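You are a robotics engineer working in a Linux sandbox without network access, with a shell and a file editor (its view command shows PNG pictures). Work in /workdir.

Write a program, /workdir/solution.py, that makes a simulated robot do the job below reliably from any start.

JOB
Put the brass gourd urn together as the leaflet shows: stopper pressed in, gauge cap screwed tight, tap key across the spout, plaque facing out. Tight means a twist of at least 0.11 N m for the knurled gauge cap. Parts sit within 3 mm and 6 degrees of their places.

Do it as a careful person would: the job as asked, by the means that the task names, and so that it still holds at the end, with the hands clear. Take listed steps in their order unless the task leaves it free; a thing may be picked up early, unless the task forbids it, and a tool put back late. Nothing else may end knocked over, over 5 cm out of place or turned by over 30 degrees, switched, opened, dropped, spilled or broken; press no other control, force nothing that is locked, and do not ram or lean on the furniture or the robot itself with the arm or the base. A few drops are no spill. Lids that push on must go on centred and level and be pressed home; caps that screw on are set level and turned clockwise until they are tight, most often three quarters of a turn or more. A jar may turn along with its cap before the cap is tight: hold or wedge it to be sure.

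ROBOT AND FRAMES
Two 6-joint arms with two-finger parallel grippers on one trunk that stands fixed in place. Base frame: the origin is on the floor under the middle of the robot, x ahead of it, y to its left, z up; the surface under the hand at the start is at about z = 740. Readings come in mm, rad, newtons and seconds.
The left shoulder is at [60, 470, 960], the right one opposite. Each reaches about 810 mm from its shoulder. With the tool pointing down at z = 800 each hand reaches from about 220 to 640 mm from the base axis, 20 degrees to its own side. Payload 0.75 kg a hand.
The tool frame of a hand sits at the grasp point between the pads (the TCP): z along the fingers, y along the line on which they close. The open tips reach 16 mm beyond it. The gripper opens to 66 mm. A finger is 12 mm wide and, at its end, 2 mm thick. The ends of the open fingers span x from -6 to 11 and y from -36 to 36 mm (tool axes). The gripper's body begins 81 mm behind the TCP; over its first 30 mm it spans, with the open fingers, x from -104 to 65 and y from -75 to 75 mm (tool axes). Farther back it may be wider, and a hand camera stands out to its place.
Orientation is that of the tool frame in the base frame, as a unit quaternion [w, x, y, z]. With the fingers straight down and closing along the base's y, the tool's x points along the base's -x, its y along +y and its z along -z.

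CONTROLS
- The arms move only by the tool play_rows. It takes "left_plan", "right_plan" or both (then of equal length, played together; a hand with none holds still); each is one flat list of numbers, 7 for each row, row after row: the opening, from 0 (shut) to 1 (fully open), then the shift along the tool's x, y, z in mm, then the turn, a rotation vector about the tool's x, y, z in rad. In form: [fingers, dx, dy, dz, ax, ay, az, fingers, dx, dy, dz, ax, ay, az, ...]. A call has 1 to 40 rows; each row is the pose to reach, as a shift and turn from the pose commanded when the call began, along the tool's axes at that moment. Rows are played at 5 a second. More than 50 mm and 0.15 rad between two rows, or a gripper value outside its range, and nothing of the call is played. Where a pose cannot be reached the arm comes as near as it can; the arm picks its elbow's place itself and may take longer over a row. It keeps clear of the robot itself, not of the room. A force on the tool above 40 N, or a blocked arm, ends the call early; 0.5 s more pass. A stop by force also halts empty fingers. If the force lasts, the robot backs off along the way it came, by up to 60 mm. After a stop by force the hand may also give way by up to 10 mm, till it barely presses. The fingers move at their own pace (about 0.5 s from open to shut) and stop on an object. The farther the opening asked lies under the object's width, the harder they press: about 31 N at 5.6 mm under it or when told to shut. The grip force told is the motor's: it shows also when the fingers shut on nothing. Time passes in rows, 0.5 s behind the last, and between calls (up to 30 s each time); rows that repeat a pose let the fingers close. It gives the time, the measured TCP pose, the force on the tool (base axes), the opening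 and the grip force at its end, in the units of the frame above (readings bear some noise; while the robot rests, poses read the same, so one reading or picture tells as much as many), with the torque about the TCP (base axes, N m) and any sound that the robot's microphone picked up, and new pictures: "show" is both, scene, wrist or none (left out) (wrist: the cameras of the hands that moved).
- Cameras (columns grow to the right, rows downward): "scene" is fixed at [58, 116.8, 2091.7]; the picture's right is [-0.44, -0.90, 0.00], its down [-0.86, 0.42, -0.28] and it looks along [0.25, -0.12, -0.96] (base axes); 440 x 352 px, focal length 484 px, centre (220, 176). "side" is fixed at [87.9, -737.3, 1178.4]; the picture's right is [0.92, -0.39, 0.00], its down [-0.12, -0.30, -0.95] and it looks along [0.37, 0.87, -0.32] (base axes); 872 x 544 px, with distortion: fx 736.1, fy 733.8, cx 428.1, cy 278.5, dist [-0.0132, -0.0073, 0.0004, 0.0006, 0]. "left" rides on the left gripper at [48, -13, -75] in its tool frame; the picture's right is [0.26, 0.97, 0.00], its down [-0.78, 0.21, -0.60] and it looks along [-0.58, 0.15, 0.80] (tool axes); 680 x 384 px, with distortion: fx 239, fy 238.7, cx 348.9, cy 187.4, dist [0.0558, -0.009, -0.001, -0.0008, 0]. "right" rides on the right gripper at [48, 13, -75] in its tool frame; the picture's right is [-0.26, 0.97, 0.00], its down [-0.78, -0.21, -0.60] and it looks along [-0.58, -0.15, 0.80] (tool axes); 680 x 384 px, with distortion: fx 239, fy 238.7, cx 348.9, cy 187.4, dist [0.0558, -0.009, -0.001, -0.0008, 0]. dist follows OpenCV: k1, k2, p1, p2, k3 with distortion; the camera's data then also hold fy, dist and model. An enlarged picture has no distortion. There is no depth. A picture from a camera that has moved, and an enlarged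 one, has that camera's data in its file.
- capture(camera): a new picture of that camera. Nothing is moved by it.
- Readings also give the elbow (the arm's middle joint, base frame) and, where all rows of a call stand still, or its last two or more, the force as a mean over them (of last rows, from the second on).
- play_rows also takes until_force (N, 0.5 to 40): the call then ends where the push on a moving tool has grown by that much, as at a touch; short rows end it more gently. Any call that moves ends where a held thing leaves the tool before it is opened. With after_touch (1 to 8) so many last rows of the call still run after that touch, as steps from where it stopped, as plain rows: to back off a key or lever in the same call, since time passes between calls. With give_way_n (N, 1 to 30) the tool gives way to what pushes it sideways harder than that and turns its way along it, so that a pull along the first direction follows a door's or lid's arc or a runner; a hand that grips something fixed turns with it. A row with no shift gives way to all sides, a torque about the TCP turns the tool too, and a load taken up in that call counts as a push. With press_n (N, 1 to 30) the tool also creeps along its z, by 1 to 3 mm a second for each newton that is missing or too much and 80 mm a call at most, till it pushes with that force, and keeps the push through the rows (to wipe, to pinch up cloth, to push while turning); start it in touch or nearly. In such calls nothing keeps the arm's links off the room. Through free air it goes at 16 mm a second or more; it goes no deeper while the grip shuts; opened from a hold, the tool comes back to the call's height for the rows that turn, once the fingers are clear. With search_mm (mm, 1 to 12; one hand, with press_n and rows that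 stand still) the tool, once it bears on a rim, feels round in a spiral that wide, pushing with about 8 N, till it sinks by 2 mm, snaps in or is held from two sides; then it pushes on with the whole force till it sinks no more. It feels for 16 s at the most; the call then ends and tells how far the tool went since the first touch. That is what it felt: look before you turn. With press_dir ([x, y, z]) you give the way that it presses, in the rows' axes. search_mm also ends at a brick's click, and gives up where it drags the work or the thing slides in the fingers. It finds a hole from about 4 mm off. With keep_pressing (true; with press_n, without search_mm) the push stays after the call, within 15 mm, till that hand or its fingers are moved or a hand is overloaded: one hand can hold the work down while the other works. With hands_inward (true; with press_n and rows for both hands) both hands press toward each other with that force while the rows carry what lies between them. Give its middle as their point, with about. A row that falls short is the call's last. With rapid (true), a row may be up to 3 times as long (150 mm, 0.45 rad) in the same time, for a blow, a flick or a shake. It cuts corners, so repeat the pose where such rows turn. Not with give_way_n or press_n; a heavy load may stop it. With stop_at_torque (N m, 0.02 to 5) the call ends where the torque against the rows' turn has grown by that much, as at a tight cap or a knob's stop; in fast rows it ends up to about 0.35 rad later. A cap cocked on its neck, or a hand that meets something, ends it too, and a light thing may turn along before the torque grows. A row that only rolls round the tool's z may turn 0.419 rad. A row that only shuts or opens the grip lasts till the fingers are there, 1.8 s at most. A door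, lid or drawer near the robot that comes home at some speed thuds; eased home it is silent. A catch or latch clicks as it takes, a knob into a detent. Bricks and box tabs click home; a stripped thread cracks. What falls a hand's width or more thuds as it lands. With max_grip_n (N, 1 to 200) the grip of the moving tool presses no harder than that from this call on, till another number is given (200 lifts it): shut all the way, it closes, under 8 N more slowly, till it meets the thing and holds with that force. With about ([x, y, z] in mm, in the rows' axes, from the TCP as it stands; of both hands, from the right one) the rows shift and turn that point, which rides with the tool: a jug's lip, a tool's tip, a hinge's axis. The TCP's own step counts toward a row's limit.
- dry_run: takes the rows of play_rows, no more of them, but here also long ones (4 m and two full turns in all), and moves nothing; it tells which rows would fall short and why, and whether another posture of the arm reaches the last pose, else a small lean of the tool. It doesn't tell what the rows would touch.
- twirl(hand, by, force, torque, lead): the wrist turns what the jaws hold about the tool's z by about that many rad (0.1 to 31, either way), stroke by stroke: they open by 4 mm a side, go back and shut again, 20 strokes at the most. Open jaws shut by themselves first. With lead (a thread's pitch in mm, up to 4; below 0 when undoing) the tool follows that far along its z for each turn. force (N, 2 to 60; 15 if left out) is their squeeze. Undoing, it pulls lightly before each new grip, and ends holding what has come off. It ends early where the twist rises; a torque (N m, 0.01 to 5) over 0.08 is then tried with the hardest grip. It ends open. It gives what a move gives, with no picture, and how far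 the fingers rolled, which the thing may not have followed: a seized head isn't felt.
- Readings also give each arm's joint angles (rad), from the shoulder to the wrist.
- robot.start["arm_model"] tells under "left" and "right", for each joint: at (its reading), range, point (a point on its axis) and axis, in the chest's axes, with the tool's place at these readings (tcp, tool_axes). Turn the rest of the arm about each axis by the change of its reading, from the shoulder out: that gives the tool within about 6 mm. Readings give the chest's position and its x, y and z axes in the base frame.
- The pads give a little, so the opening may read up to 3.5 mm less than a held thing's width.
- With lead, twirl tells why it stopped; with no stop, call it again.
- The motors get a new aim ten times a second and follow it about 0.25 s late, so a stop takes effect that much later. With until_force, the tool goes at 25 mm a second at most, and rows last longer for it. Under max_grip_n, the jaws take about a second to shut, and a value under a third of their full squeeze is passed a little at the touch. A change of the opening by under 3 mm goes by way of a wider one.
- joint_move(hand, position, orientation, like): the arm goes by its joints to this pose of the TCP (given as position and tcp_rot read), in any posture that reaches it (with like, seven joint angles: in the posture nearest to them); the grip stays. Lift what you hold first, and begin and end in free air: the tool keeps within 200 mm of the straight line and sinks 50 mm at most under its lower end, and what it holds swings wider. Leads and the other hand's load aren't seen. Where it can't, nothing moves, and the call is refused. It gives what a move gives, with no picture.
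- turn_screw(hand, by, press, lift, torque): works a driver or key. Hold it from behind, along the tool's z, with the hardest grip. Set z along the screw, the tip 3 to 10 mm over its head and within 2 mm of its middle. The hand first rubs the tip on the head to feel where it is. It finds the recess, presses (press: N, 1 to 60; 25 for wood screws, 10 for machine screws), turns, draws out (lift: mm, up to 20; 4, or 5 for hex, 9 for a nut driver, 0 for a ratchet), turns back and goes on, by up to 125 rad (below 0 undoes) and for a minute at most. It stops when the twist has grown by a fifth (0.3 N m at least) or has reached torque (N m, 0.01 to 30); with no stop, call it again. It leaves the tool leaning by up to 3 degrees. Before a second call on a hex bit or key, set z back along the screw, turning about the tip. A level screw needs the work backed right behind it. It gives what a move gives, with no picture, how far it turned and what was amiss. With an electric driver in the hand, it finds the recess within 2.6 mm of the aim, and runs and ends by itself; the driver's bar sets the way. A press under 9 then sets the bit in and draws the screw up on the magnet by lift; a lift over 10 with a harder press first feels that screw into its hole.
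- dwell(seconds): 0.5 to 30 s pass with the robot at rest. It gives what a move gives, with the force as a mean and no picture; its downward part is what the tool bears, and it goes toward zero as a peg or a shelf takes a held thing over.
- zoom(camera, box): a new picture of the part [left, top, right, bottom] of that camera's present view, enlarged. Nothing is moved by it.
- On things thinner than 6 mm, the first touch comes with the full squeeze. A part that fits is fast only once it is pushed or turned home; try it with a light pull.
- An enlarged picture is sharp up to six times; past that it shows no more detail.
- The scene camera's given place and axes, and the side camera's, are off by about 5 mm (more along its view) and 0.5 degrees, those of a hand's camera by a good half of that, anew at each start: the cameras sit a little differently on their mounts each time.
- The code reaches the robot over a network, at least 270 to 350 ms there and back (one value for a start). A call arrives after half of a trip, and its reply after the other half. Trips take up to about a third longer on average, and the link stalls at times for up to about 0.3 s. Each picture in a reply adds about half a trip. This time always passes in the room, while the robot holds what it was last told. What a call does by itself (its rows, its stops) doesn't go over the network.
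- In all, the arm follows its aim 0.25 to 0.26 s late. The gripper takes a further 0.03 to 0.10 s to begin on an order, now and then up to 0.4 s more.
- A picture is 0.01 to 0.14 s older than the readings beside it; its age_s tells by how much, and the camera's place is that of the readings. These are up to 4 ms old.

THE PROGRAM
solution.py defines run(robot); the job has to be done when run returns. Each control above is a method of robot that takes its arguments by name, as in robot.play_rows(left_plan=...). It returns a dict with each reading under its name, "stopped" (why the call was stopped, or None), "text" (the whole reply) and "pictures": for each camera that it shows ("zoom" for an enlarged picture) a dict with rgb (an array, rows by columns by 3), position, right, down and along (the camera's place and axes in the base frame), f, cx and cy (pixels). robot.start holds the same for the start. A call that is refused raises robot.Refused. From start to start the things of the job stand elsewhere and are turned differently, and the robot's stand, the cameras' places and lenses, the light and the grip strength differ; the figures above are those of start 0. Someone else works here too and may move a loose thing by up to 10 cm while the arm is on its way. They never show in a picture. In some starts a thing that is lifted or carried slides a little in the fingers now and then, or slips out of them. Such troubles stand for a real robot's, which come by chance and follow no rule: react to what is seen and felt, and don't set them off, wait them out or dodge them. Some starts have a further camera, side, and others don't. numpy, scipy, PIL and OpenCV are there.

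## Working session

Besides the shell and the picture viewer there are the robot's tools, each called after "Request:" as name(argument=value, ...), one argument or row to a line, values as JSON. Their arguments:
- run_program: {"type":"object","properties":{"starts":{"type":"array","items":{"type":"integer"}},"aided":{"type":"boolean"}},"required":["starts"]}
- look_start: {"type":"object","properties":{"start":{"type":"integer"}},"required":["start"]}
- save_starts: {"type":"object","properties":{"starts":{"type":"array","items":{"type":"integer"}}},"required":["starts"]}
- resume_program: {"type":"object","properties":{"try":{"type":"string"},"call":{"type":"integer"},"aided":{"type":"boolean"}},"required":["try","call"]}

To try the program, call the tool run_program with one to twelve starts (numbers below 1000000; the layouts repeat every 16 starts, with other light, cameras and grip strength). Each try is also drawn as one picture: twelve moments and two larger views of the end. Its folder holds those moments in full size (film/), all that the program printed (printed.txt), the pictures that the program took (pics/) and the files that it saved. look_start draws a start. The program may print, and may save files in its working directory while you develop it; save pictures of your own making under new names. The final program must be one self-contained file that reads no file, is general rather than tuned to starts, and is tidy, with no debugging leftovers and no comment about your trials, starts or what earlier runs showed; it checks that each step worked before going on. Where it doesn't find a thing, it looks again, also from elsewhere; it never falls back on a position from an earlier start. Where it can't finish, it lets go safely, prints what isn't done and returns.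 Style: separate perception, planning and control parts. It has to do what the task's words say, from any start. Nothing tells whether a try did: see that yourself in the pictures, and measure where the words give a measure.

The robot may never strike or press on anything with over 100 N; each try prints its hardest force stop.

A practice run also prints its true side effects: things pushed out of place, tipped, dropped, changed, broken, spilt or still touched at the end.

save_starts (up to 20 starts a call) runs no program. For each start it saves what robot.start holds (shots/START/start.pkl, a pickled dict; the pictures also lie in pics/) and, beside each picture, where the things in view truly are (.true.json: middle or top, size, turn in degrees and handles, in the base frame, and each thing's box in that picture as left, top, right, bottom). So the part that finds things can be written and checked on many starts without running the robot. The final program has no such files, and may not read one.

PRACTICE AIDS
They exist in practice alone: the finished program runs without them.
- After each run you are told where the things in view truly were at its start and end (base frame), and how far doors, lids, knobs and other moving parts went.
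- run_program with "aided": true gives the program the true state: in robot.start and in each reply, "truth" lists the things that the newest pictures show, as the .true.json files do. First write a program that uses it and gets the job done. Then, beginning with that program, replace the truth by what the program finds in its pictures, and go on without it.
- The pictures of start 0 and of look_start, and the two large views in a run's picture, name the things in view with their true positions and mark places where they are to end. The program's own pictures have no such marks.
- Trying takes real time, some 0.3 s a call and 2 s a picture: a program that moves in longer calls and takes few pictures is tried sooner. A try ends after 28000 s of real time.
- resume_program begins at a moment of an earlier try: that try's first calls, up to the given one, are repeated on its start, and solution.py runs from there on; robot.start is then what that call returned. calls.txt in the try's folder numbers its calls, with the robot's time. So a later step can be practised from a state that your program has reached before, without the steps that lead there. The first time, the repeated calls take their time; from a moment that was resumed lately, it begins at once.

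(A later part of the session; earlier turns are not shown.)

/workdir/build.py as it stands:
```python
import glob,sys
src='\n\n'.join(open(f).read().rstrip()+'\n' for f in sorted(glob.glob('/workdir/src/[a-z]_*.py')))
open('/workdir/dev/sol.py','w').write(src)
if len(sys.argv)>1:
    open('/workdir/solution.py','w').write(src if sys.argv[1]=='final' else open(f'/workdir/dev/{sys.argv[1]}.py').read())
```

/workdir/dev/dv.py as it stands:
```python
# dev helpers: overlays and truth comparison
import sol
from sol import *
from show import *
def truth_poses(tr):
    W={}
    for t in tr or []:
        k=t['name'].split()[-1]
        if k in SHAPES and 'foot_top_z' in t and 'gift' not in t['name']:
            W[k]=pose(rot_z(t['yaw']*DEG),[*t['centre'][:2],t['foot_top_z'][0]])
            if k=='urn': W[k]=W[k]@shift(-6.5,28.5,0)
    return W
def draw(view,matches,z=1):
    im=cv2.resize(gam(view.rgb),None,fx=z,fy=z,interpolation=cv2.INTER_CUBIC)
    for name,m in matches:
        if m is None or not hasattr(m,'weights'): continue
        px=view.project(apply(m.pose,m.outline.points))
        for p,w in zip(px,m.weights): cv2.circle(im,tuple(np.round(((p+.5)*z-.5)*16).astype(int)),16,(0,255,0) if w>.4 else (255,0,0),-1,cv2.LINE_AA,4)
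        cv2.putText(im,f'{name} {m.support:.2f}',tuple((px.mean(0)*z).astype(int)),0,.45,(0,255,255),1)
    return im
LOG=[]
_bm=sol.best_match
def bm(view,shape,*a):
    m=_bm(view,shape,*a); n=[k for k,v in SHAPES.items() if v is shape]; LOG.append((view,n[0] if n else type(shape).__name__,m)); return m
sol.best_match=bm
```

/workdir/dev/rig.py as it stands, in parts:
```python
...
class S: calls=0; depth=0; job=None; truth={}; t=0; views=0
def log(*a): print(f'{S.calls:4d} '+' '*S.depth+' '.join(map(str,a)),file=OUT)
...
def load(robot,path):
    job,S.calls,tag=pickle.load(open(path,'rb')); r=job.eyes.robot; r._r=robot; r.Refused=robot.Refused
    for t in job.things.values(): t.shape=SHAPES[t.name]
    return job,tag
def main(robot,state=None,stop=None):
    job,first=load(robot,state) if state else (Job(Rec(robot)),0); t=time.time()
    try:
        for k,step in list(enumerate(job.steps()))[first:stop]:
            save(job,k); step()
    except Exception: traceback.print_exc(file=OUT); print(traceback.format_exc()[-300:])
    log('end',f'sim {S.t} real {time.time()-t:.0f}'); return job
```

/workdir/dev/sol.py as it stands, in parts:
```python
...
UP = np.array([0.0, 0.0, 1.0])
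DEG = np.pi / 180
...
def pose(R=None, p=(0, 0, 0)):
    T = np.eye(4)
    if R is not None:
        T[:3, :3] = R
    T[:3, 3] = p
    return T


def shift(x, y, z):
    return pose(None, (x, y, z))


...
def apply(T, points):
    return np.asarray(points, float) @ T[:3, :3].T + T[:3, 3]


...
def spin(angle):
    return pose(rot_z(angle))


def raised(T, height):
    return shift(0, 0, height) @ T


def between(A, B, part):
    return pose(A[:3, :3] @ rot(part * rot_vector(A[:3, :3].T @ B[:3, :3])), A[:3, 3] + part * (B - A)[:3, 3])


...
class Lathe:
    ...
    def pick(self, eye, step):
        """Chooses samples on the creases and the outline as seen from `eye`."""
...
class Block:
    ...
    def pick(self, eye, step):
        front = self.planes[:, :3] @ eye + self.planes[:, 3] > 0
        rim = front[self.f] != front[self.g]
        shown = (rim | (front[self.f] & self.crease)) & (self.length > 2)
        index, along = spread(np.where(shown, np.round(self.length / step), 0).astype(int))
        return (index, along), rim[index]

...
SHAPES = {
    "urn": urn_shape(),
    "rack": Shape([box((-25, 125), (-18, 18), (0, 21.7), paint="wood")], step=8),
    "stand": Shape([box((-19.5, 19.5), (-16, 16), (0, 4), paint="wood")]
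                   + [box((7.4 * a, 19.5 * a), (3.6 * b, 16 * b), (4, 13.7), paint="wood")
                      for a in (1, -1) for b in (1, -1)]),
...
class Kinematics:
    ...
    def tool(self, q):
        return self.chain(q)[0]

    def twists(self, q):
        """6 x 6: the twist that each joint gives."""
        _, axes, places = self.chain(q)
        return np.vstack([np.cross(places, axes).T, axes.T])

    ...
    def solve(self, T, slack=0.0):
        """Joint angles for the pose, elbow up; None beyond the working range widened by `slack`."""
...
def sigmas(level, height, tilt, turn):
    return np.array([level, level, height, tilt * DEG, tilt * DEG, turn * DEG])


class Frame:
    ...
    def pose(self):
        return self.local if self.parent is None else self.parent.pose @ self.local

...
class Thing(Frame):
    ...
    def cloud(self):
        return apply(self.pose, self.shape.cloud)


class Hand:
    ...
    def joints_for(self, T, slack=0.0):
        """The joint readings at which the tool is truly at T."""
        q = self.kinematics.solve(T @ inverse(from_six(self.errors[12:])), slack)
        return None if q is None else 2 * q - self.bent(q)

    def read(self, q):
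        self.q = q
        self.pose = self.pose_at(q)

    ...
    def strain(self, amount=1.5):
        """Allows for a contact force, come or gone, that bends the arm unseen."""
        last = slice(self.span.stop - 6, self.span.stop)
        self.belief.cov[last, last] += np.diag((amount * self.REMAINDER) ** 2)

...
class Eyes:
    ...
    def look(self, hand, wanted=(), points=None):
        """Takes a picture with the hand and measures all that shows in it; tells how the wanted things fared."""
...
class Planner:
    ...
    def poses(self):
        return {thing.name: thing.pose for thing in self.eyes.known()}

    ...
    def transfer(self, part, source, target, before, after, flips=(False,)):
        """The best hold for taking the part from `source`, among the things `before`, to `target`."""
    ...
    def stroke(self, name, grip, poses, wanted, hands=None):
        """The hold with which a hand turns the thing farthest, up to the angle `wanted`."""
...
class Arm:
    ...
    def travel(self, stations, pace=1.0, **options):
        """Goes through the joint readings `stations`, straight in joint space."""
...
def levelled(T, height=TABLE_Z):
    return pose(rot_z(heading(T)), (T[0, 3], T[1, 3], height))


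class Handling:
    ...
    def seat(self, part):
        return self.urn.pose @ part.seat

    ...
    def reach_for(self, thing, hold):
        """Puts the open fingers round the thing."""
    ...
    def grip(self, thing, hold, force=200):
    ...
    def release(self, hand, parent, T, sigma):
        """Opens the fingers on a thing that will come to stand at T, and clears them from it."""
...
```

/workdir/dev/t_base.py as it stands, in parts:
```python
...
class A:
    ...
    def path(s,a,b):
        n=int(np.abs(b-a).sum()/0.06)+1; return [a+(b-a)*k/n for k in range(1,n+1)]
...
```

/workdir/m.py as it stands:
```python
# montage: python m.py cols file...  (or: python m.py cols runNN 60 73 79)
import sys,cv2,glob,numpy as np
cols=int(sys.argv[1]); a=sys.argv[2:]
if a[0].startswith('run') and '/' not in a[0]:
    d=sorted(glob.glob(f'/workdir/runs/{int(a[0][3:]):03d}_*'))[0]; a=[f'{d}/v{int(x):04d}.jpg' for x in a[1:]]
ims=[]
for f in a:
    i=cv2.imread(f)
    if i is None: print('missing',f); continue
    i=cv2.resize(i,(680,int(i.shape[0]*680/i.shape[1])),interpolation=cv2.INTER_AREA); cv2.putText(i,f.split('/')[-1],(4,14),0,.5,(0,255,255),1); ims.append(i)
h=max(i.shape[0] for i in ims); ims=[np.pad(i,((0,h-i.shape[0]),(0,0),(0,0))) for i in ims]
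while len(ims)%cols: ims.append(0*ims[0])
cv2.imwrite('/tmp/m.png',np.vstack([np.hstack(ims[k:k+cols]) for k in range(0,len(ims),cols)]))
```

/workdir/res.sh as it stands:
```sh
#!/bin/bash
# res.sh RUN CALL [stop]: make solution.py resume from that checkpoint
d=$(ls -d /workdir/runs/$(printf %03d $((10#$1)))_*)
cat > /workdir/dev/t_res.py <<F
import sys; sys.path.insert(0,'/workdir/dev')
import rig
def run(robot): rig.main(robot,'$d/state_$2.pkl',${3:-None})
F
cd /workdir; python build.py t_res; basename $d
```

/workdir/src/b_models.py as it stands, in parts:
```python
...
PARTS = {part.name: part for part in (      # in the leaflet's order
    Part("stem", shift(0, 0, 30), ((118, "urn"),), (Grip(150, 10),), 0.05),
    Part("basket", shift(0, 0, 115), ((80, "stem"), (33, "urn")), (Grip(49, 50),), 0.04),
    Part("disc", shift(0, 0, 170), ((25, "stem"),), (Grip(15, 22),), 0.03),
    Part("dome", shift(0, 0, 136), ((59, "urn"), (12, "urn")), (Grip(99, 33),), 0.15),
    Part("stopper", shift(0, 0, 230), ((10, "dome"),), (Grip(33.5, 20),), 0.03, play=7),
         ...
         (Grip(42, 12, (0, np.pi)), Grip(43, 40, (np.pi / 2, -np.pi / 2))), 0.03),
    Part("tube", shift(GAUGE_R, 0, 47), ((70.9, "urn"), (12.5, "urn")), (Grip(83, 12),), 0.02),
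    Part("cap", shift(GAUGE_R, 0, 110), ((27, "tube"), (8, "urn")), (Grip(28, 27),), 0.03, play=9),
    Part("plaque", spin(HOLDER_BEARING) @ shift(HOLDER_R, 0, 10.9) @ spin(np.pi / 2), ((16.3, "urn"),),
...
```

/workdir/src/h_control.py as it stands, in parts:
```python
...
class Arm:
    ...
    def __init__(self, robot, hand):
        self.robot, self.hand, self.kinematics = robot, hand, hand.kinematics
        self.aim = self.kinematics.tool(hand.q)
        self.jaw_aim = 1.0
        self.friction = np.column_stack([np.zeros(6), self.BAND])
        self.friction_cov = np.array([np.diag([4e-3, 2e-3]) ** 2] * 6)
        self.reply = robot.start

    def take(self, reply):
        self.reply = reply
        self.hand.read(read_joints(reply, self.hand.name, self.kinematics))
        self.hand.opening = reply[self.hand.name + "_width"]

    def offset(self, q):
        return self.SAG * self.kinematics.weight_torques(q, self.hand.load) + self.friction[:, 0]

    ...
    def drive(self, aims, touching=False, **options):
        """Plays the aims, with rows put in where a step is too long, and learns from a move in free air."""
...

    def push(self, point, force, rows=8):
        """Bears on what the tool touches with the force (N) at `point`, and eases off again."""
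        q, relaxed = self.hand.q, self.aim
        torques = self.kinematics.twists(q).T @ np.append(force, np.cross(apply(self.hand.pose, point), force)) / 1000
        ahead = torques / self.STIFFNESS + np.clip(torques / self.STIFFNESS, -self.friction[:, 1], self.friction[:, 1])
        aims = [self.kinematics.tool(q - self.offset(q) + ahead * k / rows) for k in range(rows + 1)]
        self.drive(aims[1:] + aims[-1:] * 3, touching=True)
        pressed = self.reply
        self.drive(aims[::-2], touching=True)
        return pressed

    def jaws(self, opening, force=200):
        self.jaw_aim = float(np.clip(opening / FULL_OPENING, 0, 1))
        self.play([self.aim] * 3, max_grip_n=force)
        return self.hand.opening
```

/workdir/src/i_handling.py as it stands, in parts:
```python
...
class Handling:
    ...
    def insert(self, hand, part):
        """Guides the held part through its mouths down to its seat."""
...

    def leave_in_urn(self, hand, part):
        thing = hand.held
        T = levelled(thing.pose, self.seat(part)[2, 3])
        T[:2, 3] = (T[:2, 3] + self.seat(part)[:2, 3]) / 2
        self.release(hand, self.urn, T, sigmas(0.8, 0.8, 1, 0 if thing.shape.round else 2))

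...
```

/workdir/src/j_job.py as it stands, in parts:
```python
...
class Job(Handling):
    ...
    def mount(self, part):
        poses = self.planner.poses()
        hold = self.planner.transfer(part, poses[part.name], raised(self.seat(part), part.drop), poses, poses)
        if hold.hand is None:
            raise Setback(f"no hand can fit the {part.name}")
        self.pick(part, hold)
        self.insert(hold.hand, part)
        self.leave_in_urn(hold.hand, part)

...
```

```bash
cd /workdir && python - <<'E'
p='src/h_control.py'; s=open(p).read()
old=s[s.index("    def push(self"):s.index("    def jaws(self")]
s=s.replace(old,'''    def bear(self, point, force, rows=6):
        """Goes over to bearing with the force (N) at `point` on what the tool touches."""
        q = self.hand.q
        torques = self.kinematics.twists(q).T @ np.append(force, np.cross(apply(self.hand.pose, point), force)) / 1000
        ahead = torques / self.STIFFNESS
        aim = self.kinematics.tool(q - self.offset(q) + ahead + np.clip(ahead, -self.friction[:, 1], self.friction[:, 1]))
        self.drive([between(self.aim, aim, min(k / rows, 1)) for k in range(1, rows + 2)], touching=True)

''')
s=s.replace('''        self.reply = reply
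        self.hand.read''','''        self.reply = reply
        self.heard += reply.get("heard", "")
        self.hand.read''')
s=s.replace("        self.reply = robot.start\n","        self.reply, self.heard = robot.start, \"\"\n")
open(p,'w').write(s)
p='src/i_handling.py'; s=open(p).read()
s=s.replace('''    def leave_in_urn(''','''    def press(self, hand):
        """Pushes the held stopper down, harder and harder, until it snaps in."""
        arm, foot = self.arms[hand], hand.held.local[:3, 3]
        for force in (6, 11, 17, 24):
            if "snap" not in arm.heard:
                arm.bear(foot, -force * UP)
        arm.bear(foot, -1.0 * UP)
        hand.strain()
        return "snap" in arm.heard

    def leave_in_urn(''')
open(p,'w').write(s)
p='src/j_job.py'; s=open(p).read()
s=s.replace('''        self.insert(hold.hand, part)
''','''        self.arms[hold.hand].heard = ""
        self.insert(hold.hand, part)
        if part.name == "stopper":
            self.press(hold.hand)
''')
open(p,'w').write(s)
p='dev/rig.py'; s=open(p).read()
s=s.replace("    for t in job.things.values(): t.shape=SHAPES[t.name]\n","    for t in job.things.values(): t.shape=SHAPES[t.name]\n    for a in job.arms.values(): a.__dict__.setdefault('heard','')\n")
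s=s.replace("print(traceback.format_exc()[-300:])","print(traceback.format_exc()[-120:])")
open(p,'w').write(s)
E
./res.sh 23 208
```

```text
023_start5
```

Request:
resume_program(
  try="023_start5",
  call=208,
)

```text
start 5: the program ran to its end; ended at 806 s after 334 calls; force stops 0; side effects: none; picture: runs/027_start5/film.png
truly, at the start (base frame, mm): brass gourd urn middle [500.0, -28.0, 814.0], turned -84.0 degrees; riser stem middle [624.0, 221.0, 822.0], turned 118.0 degrees; herb basket middle [462.0, 140.0, 767.0], turned 146.0 degrees; spreader disc middle [345.0, 182.0, 748.0], turned -67.0 degrees; brass dome middle [581.0, -217.0, 792.0], turned 178.0 degrees; tap key middle [334.0, -125.0, 767.0], turned -90.0 degrees; sight tube middle [334.0, -225.0, 789.0], turned 90.0 degrees; red tea plaque middle [334.0, 60.0, 766.0], turned -90.0 degrees; brass stopper middle [464.0, -235.0, 759.0], turned 148.0 degrees; knurled gauge cap middle [333.0, -15.0, 758.0], turned 30.0 degrees; yellow packet middle [374.0, 305.0, 749.0], turned -86.0 degrees; green packet middle [459.0, 305.0, 749.0], turned -90.0 degrees; blue packet middle [544.0, 305.0, 749.0], turned -94.0 degrees; red gift box right front ear middle [389.0, 404.0, 741.0], turned to -0.0 degrees (shut 90.0, open 0.0); red gift box right side middle [484.0, 404.0, 741.0], turned to 0.0 degrees (shut 90.0, open 0.0); orange tin middle [629.0, 310.0, 749.0], turned -90.0 degrees
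truly, at the end (base frame, mm): brass gourd urn middle [499.0, -28.0, 814.0], turned -85.0 degrees; brass dome middle [527.0, -20.0, 928.0], turned 136.0 degrees; tap key middle [430.0, -28.0, 807.0], turned -84.0 degrees; sight tube middle [536.0, -115.0, 835.0], turned -158.0 degrees; red tea plaque middle [451.0, 44.0, 774.0], turned 50.0 degrees; brass stopper middle [527.0, -20.0, 990.0], turned 123.0 degrees; knurled gauge cap middle [535.0, -115.0, 873.0], turned 69.0 degrees; red gift box right front ear middle [389.0, 404.0, 741.0], turned to -0.0 degrees (shut 90.0, open 0.0); red gift box inner wall middle [335.0, 530.0, 741.0], turned to -0.0 degrees (shut 90.0, open 0.0); red gift box wall top middle [363.0, 530.0, 741.0], turned to -0.0 degrees (shut 90.0, open 0.0); yellow packet middle [374.0, 305.0, 749.0], turned -86.0 degrees; red gift box front wall middle [391.0, 530.0, 741.0], turned to -0.0 degrees (shut 90.0, open 0.0); red gift box right side middle [484.0, 404.0, 741.0], turned to 0.0 degrees (shut 90.0, open 0.0); green packet middle [459.0, 305.0, 749.0], turned -90.0 degrees; red gift box middle [484.0, 530.0, 741.0], turned -90.0 degrees; red gift box left front ear middle [389.0, 656.0, 741.0], turned to -0.0 degrees (shut 90.0, open 0.0)
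truly, parts that move: red gift box right front ear turns from 90 (shut) to 0 (open) degrees: -0 at the start, -0 to -0 on the way, -0 at the end; red gift box right side turns from 90 (shut) to 0 (open) degrees: 0 at the start, 0 to 0 on the way, 0 at the end; red gift box inner wall turns from 90 (shut) to 0 (open) degrees: -0 at the start, -0 to -0 on the way, -0 at the end; red gift box wall top turns from 90 (shut) to 0 (open) degrees: -0 at the start, -0 to -0 on the way, -0 at the end; red gift box front wall turns from 90 (shut) to 0 (open) degrees: -0 at the start, -0 to -0 on the way, -0 at the end; red gift box left front ear turns from 90 (shut) to 0 (open) degrees: -0 at the start, -0 to -0 on the way, -0 at the end; red gift box right back ear turns from 90 (shut) to 0 (open) degrees: 0 at the start, 0 to 0 on the way, 0 at the end; red gift box right lid wing turns from 90 (shut) to 0 (open) degrees: 0 at the start, 0 to 0 on the way, 0 at the end
```

```bash
cd /workdir && tail -n +10 runs/027_start5/log.txt | cut -c1-170 | head -90
```

```text
 233  insert right stopper
 235   look urn- dome.87 stopper.78 dH0.6/0.1  seat[-0.9  1.5 31.3][ 0.  -0.1] inhand[ 0.2 -0.1 -0.3] tilt38/-1 w19.3
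 239   look urn- dome.87 stopper.78 dH0.3/0.1  seat[ 2.2 -0.1 13.5][-0.1 -0. ] inhand[ 0.2 -0.1 -0.2] tilt38/-1 w19.3
 244   look urn- dome.86 stopper.74 dH0.4/0.1  seat[1.4 0.  1.7][ 0.2 -0.5] inhand[ 0.2 -0.1 -0.2] tilt39/-1 w19.3
 244   lowered 1.7
 244  press right
 245   EXTRA {'heard': 'snap'}
 246  release right urn  
 249   look dome.70 stopper.62 dH3.9/0.5  seat[ 1.8 -0.6 -0.2][-0.7  0.9] w36.0
 249 saved 10
 249 mount key
 249  pick key right q1.00 tilt28 turn0
 252   look urn.78 rack.92 key.93 dH0.5/0.1  w56.0
 253   settle [-0.3 -1.   0.7]
 254   look urn.77 rack.99 key.94 dH0.1/0.0  w56.0
 257   look urn.79 rack.96 key.92 dH0.2/0.0  w56.0
 260   grip key right q1.00 tilt28 turn0
 263   look urn.68 rack1.00 tube.77 key.91 dH0.8/0.1  inhand[ 2.  -0.1  2. ] tilt26/-0 w39.0
 263  insert right key
 265   look urn.62 key.86 dH1.1/0.2  seat[ 0.7  2.2 43. ][-0.3 -0.  -0.2] inhand[ 1.9 -0.1  2.3] tilt27/-0 w39.0
 271   settle [0.1 0.7 1.2]
 272   look urn.66 key.83 dH0.4/0.0  seat[ 0.3 -0.2 24.5][-1.  -0.8 -0.5] inhand[ 1.8 -0.1  2.5] tilt27/-0 w39.0
 279   look urn.68 key.84 dH0.1/0.0  seat[ 0.  -0.3 25.2][-0.1 -0.2 -0. ] inhand[ 1.8 -0.1  2.6] tilt27/-0 w39.0
 281   look urn.66 key.80 dH0.4/0.0  seat[-0.2  0.3  9.4][0.8 0.8 0.4] inhand[ 1.8 -0.1  2.7] tilt27/0 w39.0
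 283   look urn.64 key.81 dH0.4/0.1  seat[-0.4  0.8  0.5][0.9 0.8 0.6] inhand[ 1.8 -0.1  2.7] tilt27/0 w39.0
 283   lowered 0.5
 283  release right urn  
 286   look urn.64 key.90 dH0.5/0.1  seat[-0.1 -0.1  0.4][-0.6 -0.6  0.3] w56.0
 286 saved 11
 286 mount tube
 286  pick tube right q0.95 tilt28 turn0
 289   look rack.99 tube.78 dH0.8/0.2  w28.0
 291   look rack.95 tube.77 dH0.5/0.1  w28.0
 293   look rack.95 tube.80 dH0.2/0.0  w28.0
 294   settle [ 0.2 -1.1 -0.5]
 296   look rack.94 tube.77 dH0.3/0.1  w28.0
 297   grip tube right q0.95 tilt28 turn0
 300   look tube.82 dH0.1/0.0  inhand[-0.5 -0.8  0.5] tilt31/-1 w10.4
 300  insert right tube
 302   look urn.89 dome.72 tube.70 dH1.3/0.1  seat[ 1.8  2.5 90. ][-0.4  0. ] inhand[-0.7 -0.9  0.9] tilt31/-1 w10.4
 309   look urn.82 dome.81 tube.74 dH0.2/0.1  seat[-0.1  1.1 74.7][-0.7  0.7] inhand[-0.8 -0.9  1.1] tilt31/-0 w10.4
 317   look urn.76 dome.75 tube.77 dH1.0/0.1  seat[ 0.2  3.3 38.6][ 0.  -1.9] inhand[-0.9 -1.   1.6] tilt29/-0 w10.4
 319   look urn.79 dome.88 tube.79 dH0.1/0.0  seat[-0.2  6.6 28.1][ 0.7 -5.6] inhand[-0.4 -0.9  0.9] tilt25/-0 w10.4
 321   look urn.76 dome.89 tube.75 dH0.2/0.1  seat[-0.5  7.4 24.3][ 0.9 -6.1] inhand[-0.4 -0.9  1. ] tilt26/-0 w10.5
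 321   lowered 5.8
 323   look urn.71 dome.70 tube.71 dH1.1/0.5  seat[ 1.   2.7 73.4][-0.7 -3.3] inhand[-0.5 -0.9  1.1] tilt26/-0 w10.4
 331   look urn.73 dome.82 tube.72 dH0.2/0.1  seat[-0.3  0.4 75.1][ 0.1 -0.2] inhand[-0.6 -0.9  1.3] tilt26/-0 w10.5
 339   look urn.75 dome.71 tube.75 dH0.6/0.1  seat[-0.2  5.  39.7][ 1.  -4.1] inhand[-0.  -0.8  1. ] tilt22/-0 w10.5
 341   look urn.74 dome.93 tube.79 dH0.4/0.1  seat[-0.6  6.2 28.4][ 1.4 -5.7] inhand[-0.1 -0.9  1.3] tilt21/-0 w10.5
 343   look urn.74 dome.94 tube.75 dH0.5/0.1  seat[-0.9  7.  24.3][ 1.5 -6.1] inhand[-0.1 -0.9  1.3] tilt21/-0 w10.7
 343   lowered 5.7
 345   look urn.71 dome.78 tube.70 dH0.4/0.3  seat[ 0.5  3.4 75.7][-0.2 -4.1] inhand[-0.2 -0.9  1.4] tilt21/-0 w10.7
 351   look urn.71 dome.78 tube.72 dH0.1/0.1  seat[-1.7 -0.3 74.3][ 0.  -0.3] inhand[-0.1 -0.9  1.4] tilt20/-0 w10.7
 354   look urn.71 dome.64 tube.76 dH0.5/0.2  seat[ 0.4  2.9 38.4][ 0.  -2.3] inhand[ 0.  -0.8  1.4] tilt19/0 w10.7
 356   look urn.76 dome.68 tube.81 dH0.5/0.4  seat[ 0.2  3.5 29.8][ 0.2 -2.9] inhand[ 0.3 -0.7  1. ] tilt19/1 w10.7
 358   look urn.72 dome.75 tube.78 dH0.4/0.2  seat[-0.   4.3 20.9][ 0.2 -3.1] inhand[ 0.4 -0.7  0.9] tilt18/1 w10.7
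 358   lowered 2.4
 359   look urn.73 dome.85 tube.78 dH0.0/0.0  seat[-0.   4.5 20.7][ 0.2 -3.2] inhand[ 0.4 -0.7  0.9] tilt18/1 w10.7
 367   look urn.74 dome.87 tube.77 dH0.1/0.0  seat[-0.2  5.4 16.4][ 0.7 -4. ] inhand[ 0.9 -0.7  0.6] tilt14/1 w10.8
 374   look urn.66 dome.62 tube.84 dH0.2/0.1  seat[-0.8  4.6 16.6][ 0.5 -3.3] inhand[ 1.6 -0.6  0.3] tilt11/0 w10.8
 381   look urn.68 dome.71 tube.83 dH0.2/0.1  seat[-0.2  2.9 16.4][ 0.4 -1.7] inhand[ 1.8 -0.7  0.2] tilt9/0 w10.8
 389   look urn.67 dome.58 tube.82 dH0.1/0.1  seat[-0.   2.8 17.4][-0.1 -2. ] inhand[ 2.3 -0.6 -0.1] tilt7/0 w10.8
 398   look urn.70 dome- tube.63 dH0.3/0.2  seat[-2.3 -4.1  9.5][1.6 1.5] inhand[ 4.2 -0.3 -2.2] tilt8/-1 w10.8
 400   look urn.69 tube.62 dH0.3/0.1  seat[-1.6 -4.9  3.4][0.9 4. ] inhand[ 3.  -0.3 -1.4] tilt11/-0 w10.8
 400   lowered 3.4
 402   look urn.68 dome.64 tube.75 dH0.4/0.1  seat[ 0.4  2.5 17.2][-0.5 -1.9] inhand[ 3.5 -0.2 -2.6] tilt4/1 w10.8
 409   look urn.68 dome.70 tube.79 dH0.3/0.1  seat[-0.4 -0.1 15.6][0.  1.2] inhand[ 3.  -0.4 -1.5] tilt5/1 w10.8
 414   look urn.65 dome- tube.80 dH0.2/0.3  seat[-0.5 -0.4  6.8][0.1 1.5] inhand[ 2.9 -0.4 -1.2] tilt5/1 w10.8
 416   look urn.67 tube.82 dH0.2/0.1  seat[-0.5  0.9  3.2][0.5 1.3] inhand[ 2.7 -0.5 -1. ] tilt5/1 w10.8
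 416   lowered 3.2
 418   look urn.64 dome.64 tube.85 dH0.5/0.1  seat[-0.7 -0.  17.9][0.3 1.3] inhand[ 2.7 -0.5 -0.8] tilt5/1 w10.8
 425   settle [-1.5  1.2 -0.7]
 426   look urn.69 dome.68 tube.80 dH0.3/0.1  seat[-0.3  1.  16.9][ 0.1 -0.4] inhand[ 2.6 -0.5 -0.7] tilt5/1 w10.8
 432   settle [-0.9  1.6 -0.7]
 434   look urn.69 dome- tube.57 dH0.2/0.1  seat[-0.6 -3.   8.3][0.3 2.4] inhand[ 2.4 -0.5  0.1] tilt8/0 w10.8
 436   look urn.71 tube.79 dH0.4/0.1  seat[-0.6  1.1  1.9][-0.1  0.8] inhand[ 2.  -0.5 -0.2] tilt7/1 w10.8
 436   lowered 1.9
 436  release right urn  
 439   look urn.72 tube.79 dH0.6/0.2  seat[-0.2  0.9  0.8][-0.1  0.4] w27.8
 439 saved 12
 439 mount cap
 439  pick cap right q1.00 tilt28 turn0
 442   look urn.83 rack.94 plaque.87 stand.55 cap.90 dH0.2/0.3  w42.8
 446   settle [ 0.6 -0.5 -1. ]
 447   look urn.74 rack.94 plaque.86 stand.59 cap.91 dH0.3/0.1  w42.8
 449   look urn.66 rack.93 plaque.85 stand.47 cap.85 dH0.3/0.1  w42.8
 452   grip cap right q1.00 tilt28 turn0
 455   look urn.68 rack.87 plaque.91 stand.53 cap.78 dH0.5/0.2  inhand[-0.  -0.2 -0.8] tilt28/-0 w25.3
 455  insert right cap
 457   look urn.74 dome.79 tube.65 cap.72 dH2.4/0.5  seat[-0.2  4.6 49. ][ 1.2 -3.9] inhand[ 1.3  0.1 -1.5] tilt24/1 w25.3
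```

```bash
cd /workdir && python m.py 2 run27 309 317 319 321 409 439; tail -n +100 runs/027_start5/log.txt | cut -c1-170
```

```text
 465   look urn.69 dome.72 tube.76 cap.75 dH0.4/0.1  seat[-1.   0.8 29.8][-1.2  4.2] inhand[-0.  -0.3 -0.5] tilt28/-0 w25.3
 469   look urn.69 dome.88 tube.82 cap.74 dH0.3/0.1  seat[-1.   2.9 30.8][ 0.3 -0.2] inhand[-0.  -0.3 -0.4] tilt28/-0 w25.3
 475   settle [0.2 0.9 1.6]
 477   look urn.69 tube.82 cap.77 dH0.2/0.2  seat[-1.6  1.6 13.4][ 0.9 -1.1] inhand[-0.1 -0.3 -0.4] tilt28/-0 w25.3
 477   lowered -0.6
 478   look urn.70 tube.88 cap.78 dH0.2/0.0  seat[-1.7  1.8 13. ][ 0.9 -1.1] inhand[-0.1 -0.3 -0.4] tilt28/-0 w25.3
 482   look urn.65 tube.73 cap.71 dH0.2/0.1  seat[ 0.1  0.3 11.8][-0.2 -0. ] inhand[-0.1 -0.3 -0.4] tilt28/-0 w25.3
 484   look urn.68 tube.86 cap.72 dH0.1/0.2  seat[-0.4  1.2  3.8][ 0.4 -0.7] inhand[ 0.  -0.3 -0.5] tilt28/-1 w25.0
 484   lowered 3.8
 484  release right urn  
 487   look urn.69 tube.87 cap.87 dH0.6/0.2  seat[-0.3  1.1  2.6][-0.   0.2] w43.0
 487 saved 13
 487 mount plaque
 487  pick plaque left q0.66 tilt28 turn0
 492   look plaque.90 stand.48 dH1.6/0.2  w66.0
 495   look plaque.93 stand.44 dH0.2/0.1  w66.0
 497   look plaque.96 stand.39 dH0.7/0.1  w66.0
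 497   grip plaque left q0.66 tilt28 turn0
 500   look plaque.89 stand.81 dH4.8/0.1  inhand[-0.5  0.1  0.7] tilt27/0 w48.9
 500  insert left plaque
 502   look urn.61 plaque.72 key.64 dH0.5/0.4  seat[ 0.6  3.1 35.5][4.2 0.4 0.5] inhand[-0.3 -0.   0.6] tilt27/0 w48.9
 509   look urn.58 plaque.67 dH0.2/0.2  seat[-0.4 -1.4 19.6][3.1 0.4 0.2] inhand[-0.3 -0.   0.5] tilt27/0 w48.9
 512   look urn.52 plaque.70 dH0.7/0.2  seat[  0.1 -15.7   8.5][-26.   -0.3  -0.5] inhand[-0.6  0.1  5.8] tilt57/0 w48.9
 514   look urn.54 plaque.71 dH0.3/0.1  seat[ 1.2 -2.2  3.7][-13.3   0.6   0.1] inhand[ 1.  -0.1 -2.8] tilt43/0 w49.0
 514   lowered 3.7
 516   look urn.67 plaque.70 dH1.3/0.3  seat[ 1.8  1.6 21. ][-8.3  0.8  0.1] inhand[ 1.6  0.  -2.5] tilt36/0 w48.8
 521   look urn.56 plaque.65 dH0.9/0.2  seat[-0.5 -1.4 19.2][ 4.5 -0.8 -0.4] inhand[ 1.7  0.  -2.7] tilt37/0 w48.8
 527   look urn.58 plaque.61 dH0.4/0.1  seat[ 1.7  1.1 16.1][ 4.6 -1.6 -0.1] inhand[ 1.5  0.1 -2.8] tilt39/0 w48.8
 527   lowered 16.1
 529   look urn.57 plaque.70 dH0.5/0.1  seat[ 1.2 -3.1 20.1][ 2.1 -0.6 -0.1] inhand[ 1.5  0.  -2.9] tilt39/1 w48.8
 532   look urn.59 plaque.64 dH0.3/0.0  seat[-1.2 -2.3 19.9][ 4.2 -0.7 -0.4] inhand[ 1.5  0.  -3. ] tilt39/1 w48.8
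 535   look urn.57 plaque.73 dH0.2/0.1  seat[ 0.3 -0.2  9. ][ 5.2 -0.7 -0.3] inhand[ 1.5  0.  -3. ] tilt38/1 w48.8
 537   look urn.57 plaque.55 dH0.4/0.2  seat[ 0.3 -0.   1.1][ 5.1 -0.8 -0.4] inhand[ 1.4  0.1 -2.9] tilt38/1 w48.8
 537   lowered 1.1
 537  release left urn  
 540   look urn.60 plaque.75 dH0.2/0.1  seat[0. 0. 0.][-0.6 -0.3 -0.5] w65.8
 540 saved 14
 542 end sim 805.8 real 486
```

View /tmp/m.png

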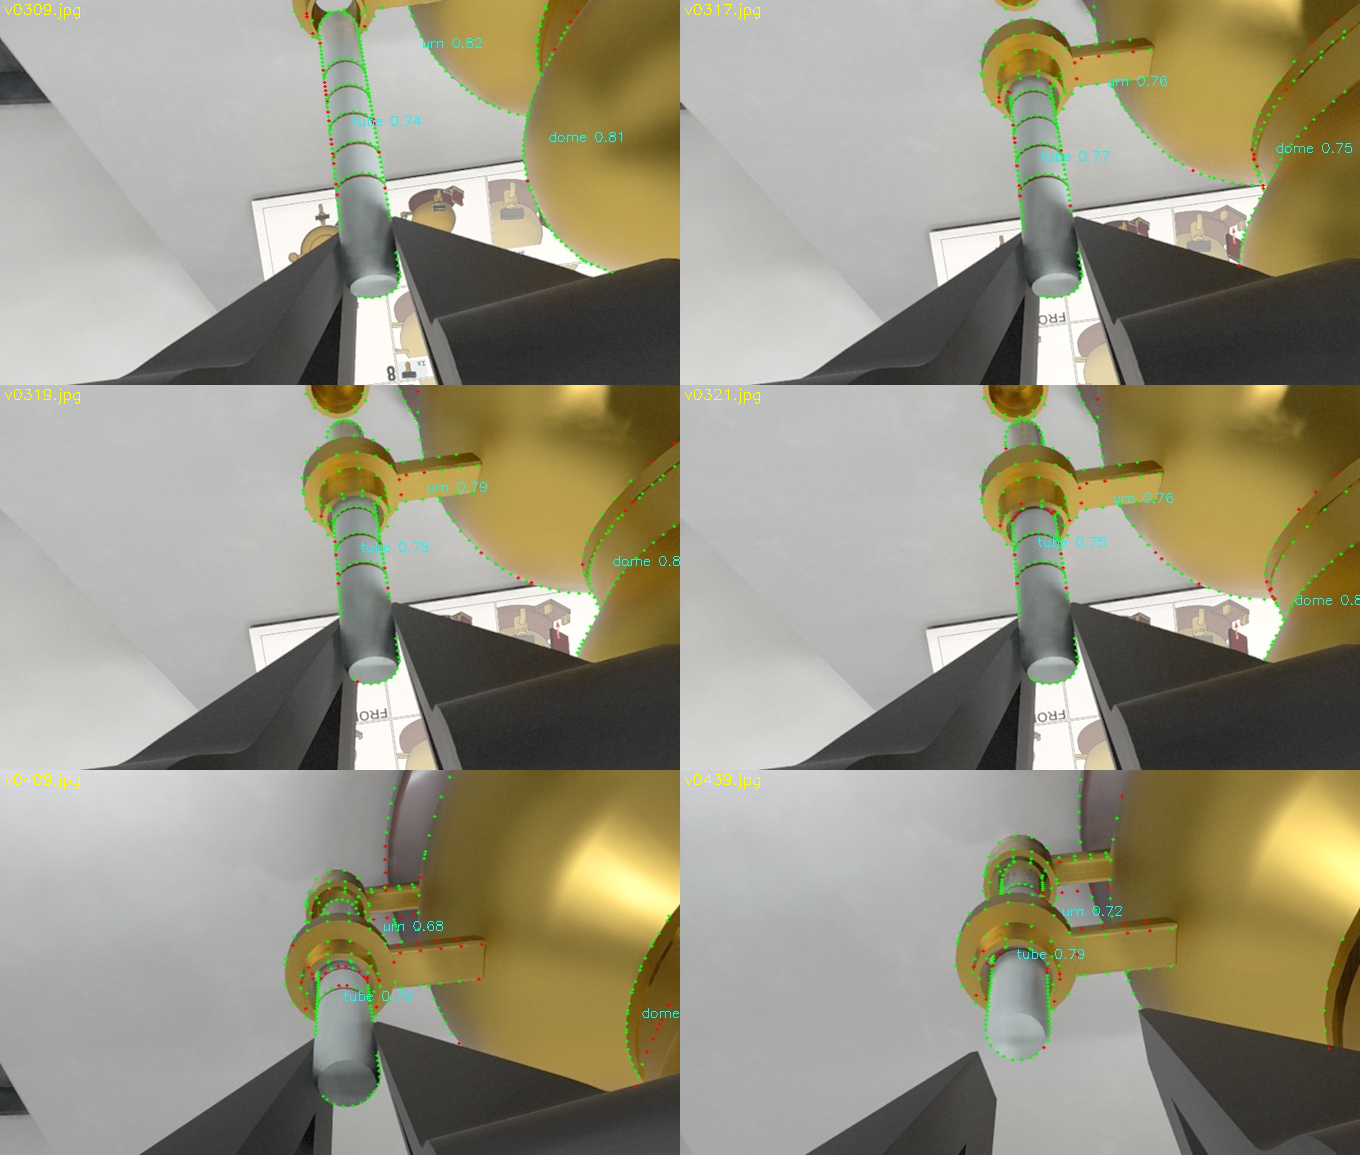

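```bash
cd /workdir && sed -i 's/shift(GAUGE_R, 0, 47), ((70.9, "urn"), (12.5, "urn"))/shift(GAUGE_R, 0, 50), ((68, "urn"), (9.5, "urn"))/; s/((27, "tube"), (8, "urn"))/((30, "tube"), (8, "urn"))/' src/b_models.py && cat > dev/t_screw.py <<'E'
import sys; sys.path.insert(0,'/workdir/dev')
import rig
from rig import *
def tr(*n): return ' '.join(f"{k} {S.truth[k]['centre']} {S.truth[k].get('yaw')}/{S.truth[k].get('tilt')}" for k in n if k in S.truth)
def lag(arm):
    q=arm.hand.q; return (arm.kinematics.solve(arm.aim,slack=.3)+arm.offset(q)-q)*1e3
def run(robot):
    job,_=load(robot,'/workdir/runs/027_start5/state_439.pkl')
    part=PARTS['cap']; poses=job.planner.poses(); cap=job.things['cap']
    hold=job.planner.transfer(part,poses[part.name],job.seat(part),poses,poses)
    job.pick(part,hold); hand=hold.hand; job.insert(hand,part); arm=job.arms[hand]
    job.release(hand,job.urn,levelled(cap.pose,cap.pose[2,3]),sigmas(.8,.8,1,0))
    log(tr('cap','urn','tube'),S.truth['cap'])
    for n in range(6):
        hold=job.planner.stroke('cap',part.grips[0],job.planner.poses(),-120*DEG); hand=hold.hand; arm=job.arms[hand]
        job.reach_for(cap,hold); job.grip(cap,hold,14 if n<5 else 200); axis=job.seat(part)[:3,3]
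        log('lag',lag(arm),'band',arm.friction[:,1]*1e3,arm.reply[hand.name+'_gripper_force'])
        k=int(round(abs(hold.turn)/DEG/20)); start=hand.pose
        for i in range(1,k+1):
            st=[hand.joints_for(shift(*axis)@raised(spin(hold.turn*(i-1+j/4)/k),-1.5-.3*i)@shift(*-axis)@start,slack=.15) for j in (1,2,3,4)]
            arm.travel(st,pace=.6,touching=True); hand.strain(.5); r=arm.reply
            job.eyes.look(hand,[cap,job.urn],cap.cloud())
            log('   lag',lag(arm),'M',np.array(r[hand.name+'_moment'])*100,'F',r[hand.name+'_ft_force'],tr('cap','urn'))
        job.release(hand,job.urn,raised(job.seat(part),cap.pose[2,3]-job.seat(part)[2,3]),sigmas(.5,.8,1,0))
E
python build.py t_screw
```

```text
(no output)
```

Request:
resume_program(
  try="027_start5",
  call=439,
  aided=true,
)

```text
start 5: the program crashed; ended at 768 s after 76 calls; force stops 0; side effects: none; picture: runs/028_start5/film.png
truly, at the start (base frame, mm): brass gourd urn middle [500.0, -28.0, 814.0], turned -84.0 degrees; riser stem middle [624.0, 221.0, 822.0], turned 118.0 degrees; herb basket middle [462.0, 140.0, 767.0], turned 146.0 degrees; spreader disc middle [345.0, 182.0, 748.0], turned -67.0 degrees; brass dome middle [581.0, -217.0, 792.0], turned 178.0 degrees; tap key middle [334.0, -125.0, 767.0], turned -90.0 degrees; sight tube middle [334.0, -225.0, 789.0], turned 90.0 degrees; red tea plaque middle [334.0, 60.0, 766.0], turned -90.0 degrees; brass stopper middle [464.0, -235.0, 759.0], turned 148.0 degrees; knurled gauge cap middle [333.0, -15.0, 758.0], turned 30.0 degrees; yellow packet middle [374.0, 305.0, 749.0], turned -86.0 degrees; green packet middle [459.0, 305.0, 749.0], turned -90.0 degrees; blue packet middle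 [544.0, 305.0, 749.0], turned -94.0 degrees; red gift box right front ear middle [389.0, 404.0, 741.0], turned to -0.0 degrees (shut 90.0, open 0.0); red gift box right side middle [484.0, 404.0, 741.0], turned to 0.0 degrees (shut 90.0, open 0.0); orange tin middle [629.0, 310.0, 749.0], turned -90.0 degrees
truly, at the end (base frame, mm): brass gourd urn middle [499.0, -28.0, 814.0], turned -85.0 degrees; brass dome middle [527.0, -20.0, 928.0], turned 135.0 degrees; tap key middle [429.0, -28.0, 807.0], turned -85.0 degrees; sight tube middle [535.0, -115.0, 835.0], turned -159.0 degrees; red tea plaque middle [334.0, 60.0, 766.0], turned -90.0 degrees; brass stopper middle [527.0, -20.0, 990.0], turned 123.0 degrees; knurled gauge cap middle [535.0, -116.0, 873.0], turned -26.0 degrees; red gift box right front ear middle [389.0, 404.0, 741.0], turned to -0.0 degrees (shut 90.0, open 0.0); red gift box inner wall middle [335.0, 530.0, 741.0], turned to -0.0 degrees (shut 90.0, open 0.0); red gift box wall top middle [363.0, 530.0, 741.0], turned to -0.0 degrees (shut 90.0, open 0.0); gourd urn leaflet middle [827.0, 26.0, 873.0], turned -83.0 degrees; yellow packet middle [374.0, 305.0, 749.0], turned -86.0 degrees; red gift box front wall middle [391.0, 530.0, 741.0], turned to -0.0 degrees (shut 90.0, open 0.0); red gift box right side middle [484.0, 404.0, 741.0], turned to 0.0 degrees (shut 90.0, open 0.0); green packet middle [459.0, 305.0, 749.0], turned -90.0 degrees; red gift box middle [484.0, 530.0, 741.0], turned -90.0 degrees
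truly, parts that move: red gift box right front ear turns from 90 (shut) to 0 (open) degrees: -0 at the start, -0 to -0 on the way, -0 at the end; red gift box right side turns from 90 (shut) to 0 (open) degrees: 0 at the start, 0 to 0 on the way, 0 at the end; red gift box inner wall turns from 90 (shut) to 0 (open) degrees: -0 at the start, -0 to -0 on the way, -0 at the end; red gift box wall top turns from 90 (shut) to 0 (open) degrees: -0 at the start, -0 to -0 on the way, -0 at the end; red gift box front wall turns from 90 (shut) to 0 (open) degrees: -0 at the start, -0 to -0 on the way, -0 at the end; red gift box left front ear turns from 90 (shut) to 0 (open) degrees: -0 at the start, -0 to -0 on the way, -0 at the end
Traceback (most recent call last):
  File "solution.py", line 16, in run
    job.reach_for(cap,hold); job.grip(cap,hold,14 if n<5 else 200); axis=job.seat(part)[:3,3]
    ~~~~~~~~~~~~~^^^^^^^^^^
  File "/workdir/dev/sol.py", line 1709, in reach_for
    raise Setback(f"the fingers do not get round the {thing.name}")
sol.Setback: the fingers do not get round the cap
```

```bash
cd /workdir && grep -v -E "look|settle" runs/028_start5/log.txt | cut -c1-200; grep look runs/028_start5/log.txt | grep -o "seat\[[^]]*\]" | tr '\n' ' '
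```

```text
 439 pick cap right q1.00 tilt28 turn0
 450  grip cap right q1.00 tilt28 turn0
 453 insert right cap
 466  lowered 1.2
 472  lowered 4.5
 472 release right urn  
 475 cap [534.0, -116.0, 873.0] 69.0/0 urn [499.0, -28.0, 814.0] -86.0/0 tube [535.0, -115.0, 835.0] -159.0/0 {'name': 'knurled gauge cap', 'centre': [534.0, -116.0, 873.0], 'size': [27.0, 26.0, 37.0]
 486 grip cap right q1.96 tilt38 turn-100 
 487 lag [ 1.2  6.2 -6.   2.7 -6.5  1.3] band [ 5.6 13.   9.9  2.7  3.   5. ] 12.4
 489    lag [  7.3 -13.7  14.2  -1.4  -5.    5. ] M [-11.  12.  17.] F [8.4, 1.8, 0.9] cap [535.0, -116.0, 873.0] 52.0/0 urn [499.0, -28.0, 814.0] -85.0/0
 491    lag [  7.  -10.2   9.7 -10.1  -0.1  13.3] M [-4. 11. 15.] F [8.2, 4.2, -0.4] cap [535.0, -116.0, 873.0] 33.0/0 urn [499.0, -28.0, 814.0] -85.0/0
 493    lag [  7.2 -10.5  11.9  -6.9  -3.6  10. ] M [-5. 15. 10.] F [5.7, 1.9, 0.3] cap [535.0, -116.0, 873.0] 14.0/0 urn [499.0, -28.0, 814.0] -85.0/0
 495    lag [ 9.8  0.4 -8.7 -7.2  7.9 14.5] M [  8. -14.   2.] F [-0.7, -2.9, 0.0] cap [535.0, -116.0, 873.0] -6.0/0 urn [499.0, -28.0, 814.0] -85.0/0
 497    lag [ 7.4 14.5 -7.2  1.5 -1.2  6.3] M [12.  2.  8.] F [-7.8, -7.6, 3.4] cap [535.0, -116.0, 873.0] -26.0/0 urn [499.0, -28.0, 814.0] -85.0/0
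 497 release right urn  
seat[ 0.7  4.9 52.1] seat[-0.5  1.4 33.4] seat[ 0.   1.2 22.4] seat[-1.1  4.1 15.2] seat[-1.2  4.2 15.4] seat[-0.2  0.6 11.6] seat[ 0.3 -0.6  4.5] seat[0.  0.1 4.2] seat[ 0.3 -0.3  4.2] seat[ 0.3 -0.3  4.1] seat[ 0.3 -0.2  4.3] seat[-0.3  0.   4.5] seat[ 0.2 -0.   4.8] seat[0.  0.1 4.4] seat[0.  0.2 4.1] seat[ 0.3 -0.4  4.2] seat[0.1 0.2 3.9] seat[0.1 0.1 3.9] seat[ 0.1 -0.   4. ] seat[ 0.1 -0.   4.1] 
```

```bash
cd /workdir && tail -22 runs/028_start5/log.txt | cut -c1-200; ls runs/028_start5/*.pkl; sed -n '476,520p' runs/028_start5/calls.txt | tr '\n' ';'; python m.py 2 run28 $(ls runs/028_start5/v*.jpg | tail -4 | sed 's/.*v0*//; s/.jpg//')
```

```text
 480 look urn.74 dome.86 plaque.79 key.81 cap.85 dH0.1/0.0  seat[ 0.3 -0.3  4.1][ 0.1 -0. ] w43.0
 481 settle [ 0.2 -0.6 -1.3]
 483 look urn.72 dome.87 tube.93 cap.86 dH0.2/0.0  seat[ 0.3 -0.2  4.3][ 0.2 -0. ] w43.0
 486 grip cap right q1.96 tilt38 turn-100 
 487 lag [ 1.2  6.2 -6.   2.7 -6.5  1.3] band [ 5.6 13.   9.9  2.7  3.   5. ] 12.4
 489 look urn.75 dome.81 tube.94 key.80 stand.56 cap.76 dH1.1/0.3  seat[-0.3  0.   4.5][-0.1 -0.3] inhand[ 0.3 -0.1 -0.9] tilt38/1 w25.2
 489    lag [  7.3 -13.7  14.2  -1.4  -5.    5. ] M [-11.  12.  17.] F [8.4, 1.8, 0.9] cap [535.0, -116.0, 873.0] 52.0/0 urn [499.0, -28.0, 814.0] -85.0/0
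 491 look urn.78 dome.79 tube.94 cap.73 dH0.7/0.2  seat[ 0.2 -0.   4.8][-0.1 -0.6] inhand[ 0.4 -0.  -1.3] tilt39/1 w25.1
 491    lag [  7.  -10.2   9.7 -10.1  -0.1  13.3] M [-4. 11. 15.] F [8.2, 4.2, -0.4] cap [535.0, -116.0, 873.0] 33.0/0 urn [499.0, -28.0, 814.0] -85.0/0
 493 look urn.64 tube.89 cap.80 dH0.9/0.4  seat[0.  0.1 4.4][-0.2 -0.6] inhand[ 0.4 -0.1 -1.3] tilt39/0 w25.1
 493    lag [  7.2 -10.5  11.9  -6.9  -3.6  10. ] M [-5. 15. 10.] F [5.7, 1.9, 0.3] cap [535.0, -116.0, 873.0] 14.0/0 urn [499.0, -28.0, 814.0] -85.0/0
 495 look urn.72 tube.83 cap.84 dH1.7/0.1  seat[0.  0.2 4.1][-0.  -0.1] inhand[ 0.4 -0.  -1.3] tilt39/0 w25.1
 495    lag [ 9.8  0.4 -8.7 -7.2  7.9 14.5] M [  8. -14.   2.] F [-0.7, -2.9, 0.0] cap [535.0, -116.0, 873.0] -6.0/0 urn [499.0, -28.0, 814.0] -85.0/0
 497 look urn.66 dome.78 tube.75 cap.77 dH0.6/0.1  seat[ 0.3 -0.4  4.2][-0.4  0.1] inhand[ 0.4 -0.1 -1.3] tilt39/0 w25.1
 497    lag [ 7.4 14.5 -7.2  1.5 -1.2  6.3] M [12.  2.  8.] F [-7.8, -7.6, 3.4] cap [535.0, -116.0, 873.0] -26.0/0 urn [499.0, -28.0, 814.0] -85.0/0
 497 release right urn  
 500  look urn.72 dome.90 cap.84 dH0.9/0.3  seat[0.1 0.2 3.9][0.2 0.1] w43.1
 502 look urn.78 dome.86 plaque.83 key.81 cap.72 dH1.2/0.4  seat[0.1 0.1 3.9][ 0.5 -0.4] w43.1
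 507 look urn.71 dome.78 plaque.80 key.84 cap.85 dH0.2/0.1  seat[ 0.1 -0.   4. ][ 0.4 -0.3] w43.1
 509 settle [0.8 0.8 0.9]
 511 look urn.72 dome.86 tube.94 cap.83 dH0.3/0.1  seat[ 0.1 -0.   4.1][ 0.3 -0.2] w43.1
 514 settle [-0.8 -0.4 -3.3]
476 703.7 s play_rows;477 704.0 s zoom;478 706.4 s play_rows;479 707.6 s play_rows;480 708.0 s zoom;481 709.8 s play_rows;482 712.0 s play_rows;483 712.3 s zoom;484 714.1 s play_rows;485 715.3 s play_rows;486 716.6 s play_rows;487 718.8 s play_rows;488 721.7 s play_rows;489 722.0 s zoom;490 725.4 s play_rows;491 725.7 s zoom;492 729.0 s play_rows;493 729.3 s zoom;494 733.4 s play_rows;495 733.7 s zoom;496 737.4 s play_rows;497 737.7 s zoom;498 739.8 s play_rows;499 741.8 s play_rows;500 742.1 s zoom;501 748.7 s play_rows;502 749.0 s zoom;503 751.3 s play_rows;504 752.8 s play_rows;505 754.2 s play_rows;506 755.5 s play_rows;507 755.8 s zoom;508 757.5 s play_rows;509 758.7 s play_rows;510 760.9 s play_rows;511 761.3 s zoom;512 763.0 s play_rows;513 764.2 s play_rows;514 765.4 s play_rows;515 767.5 s play_rows;ls: cannot access 'runs/028_start5/*.pkl': No such file or directory
```

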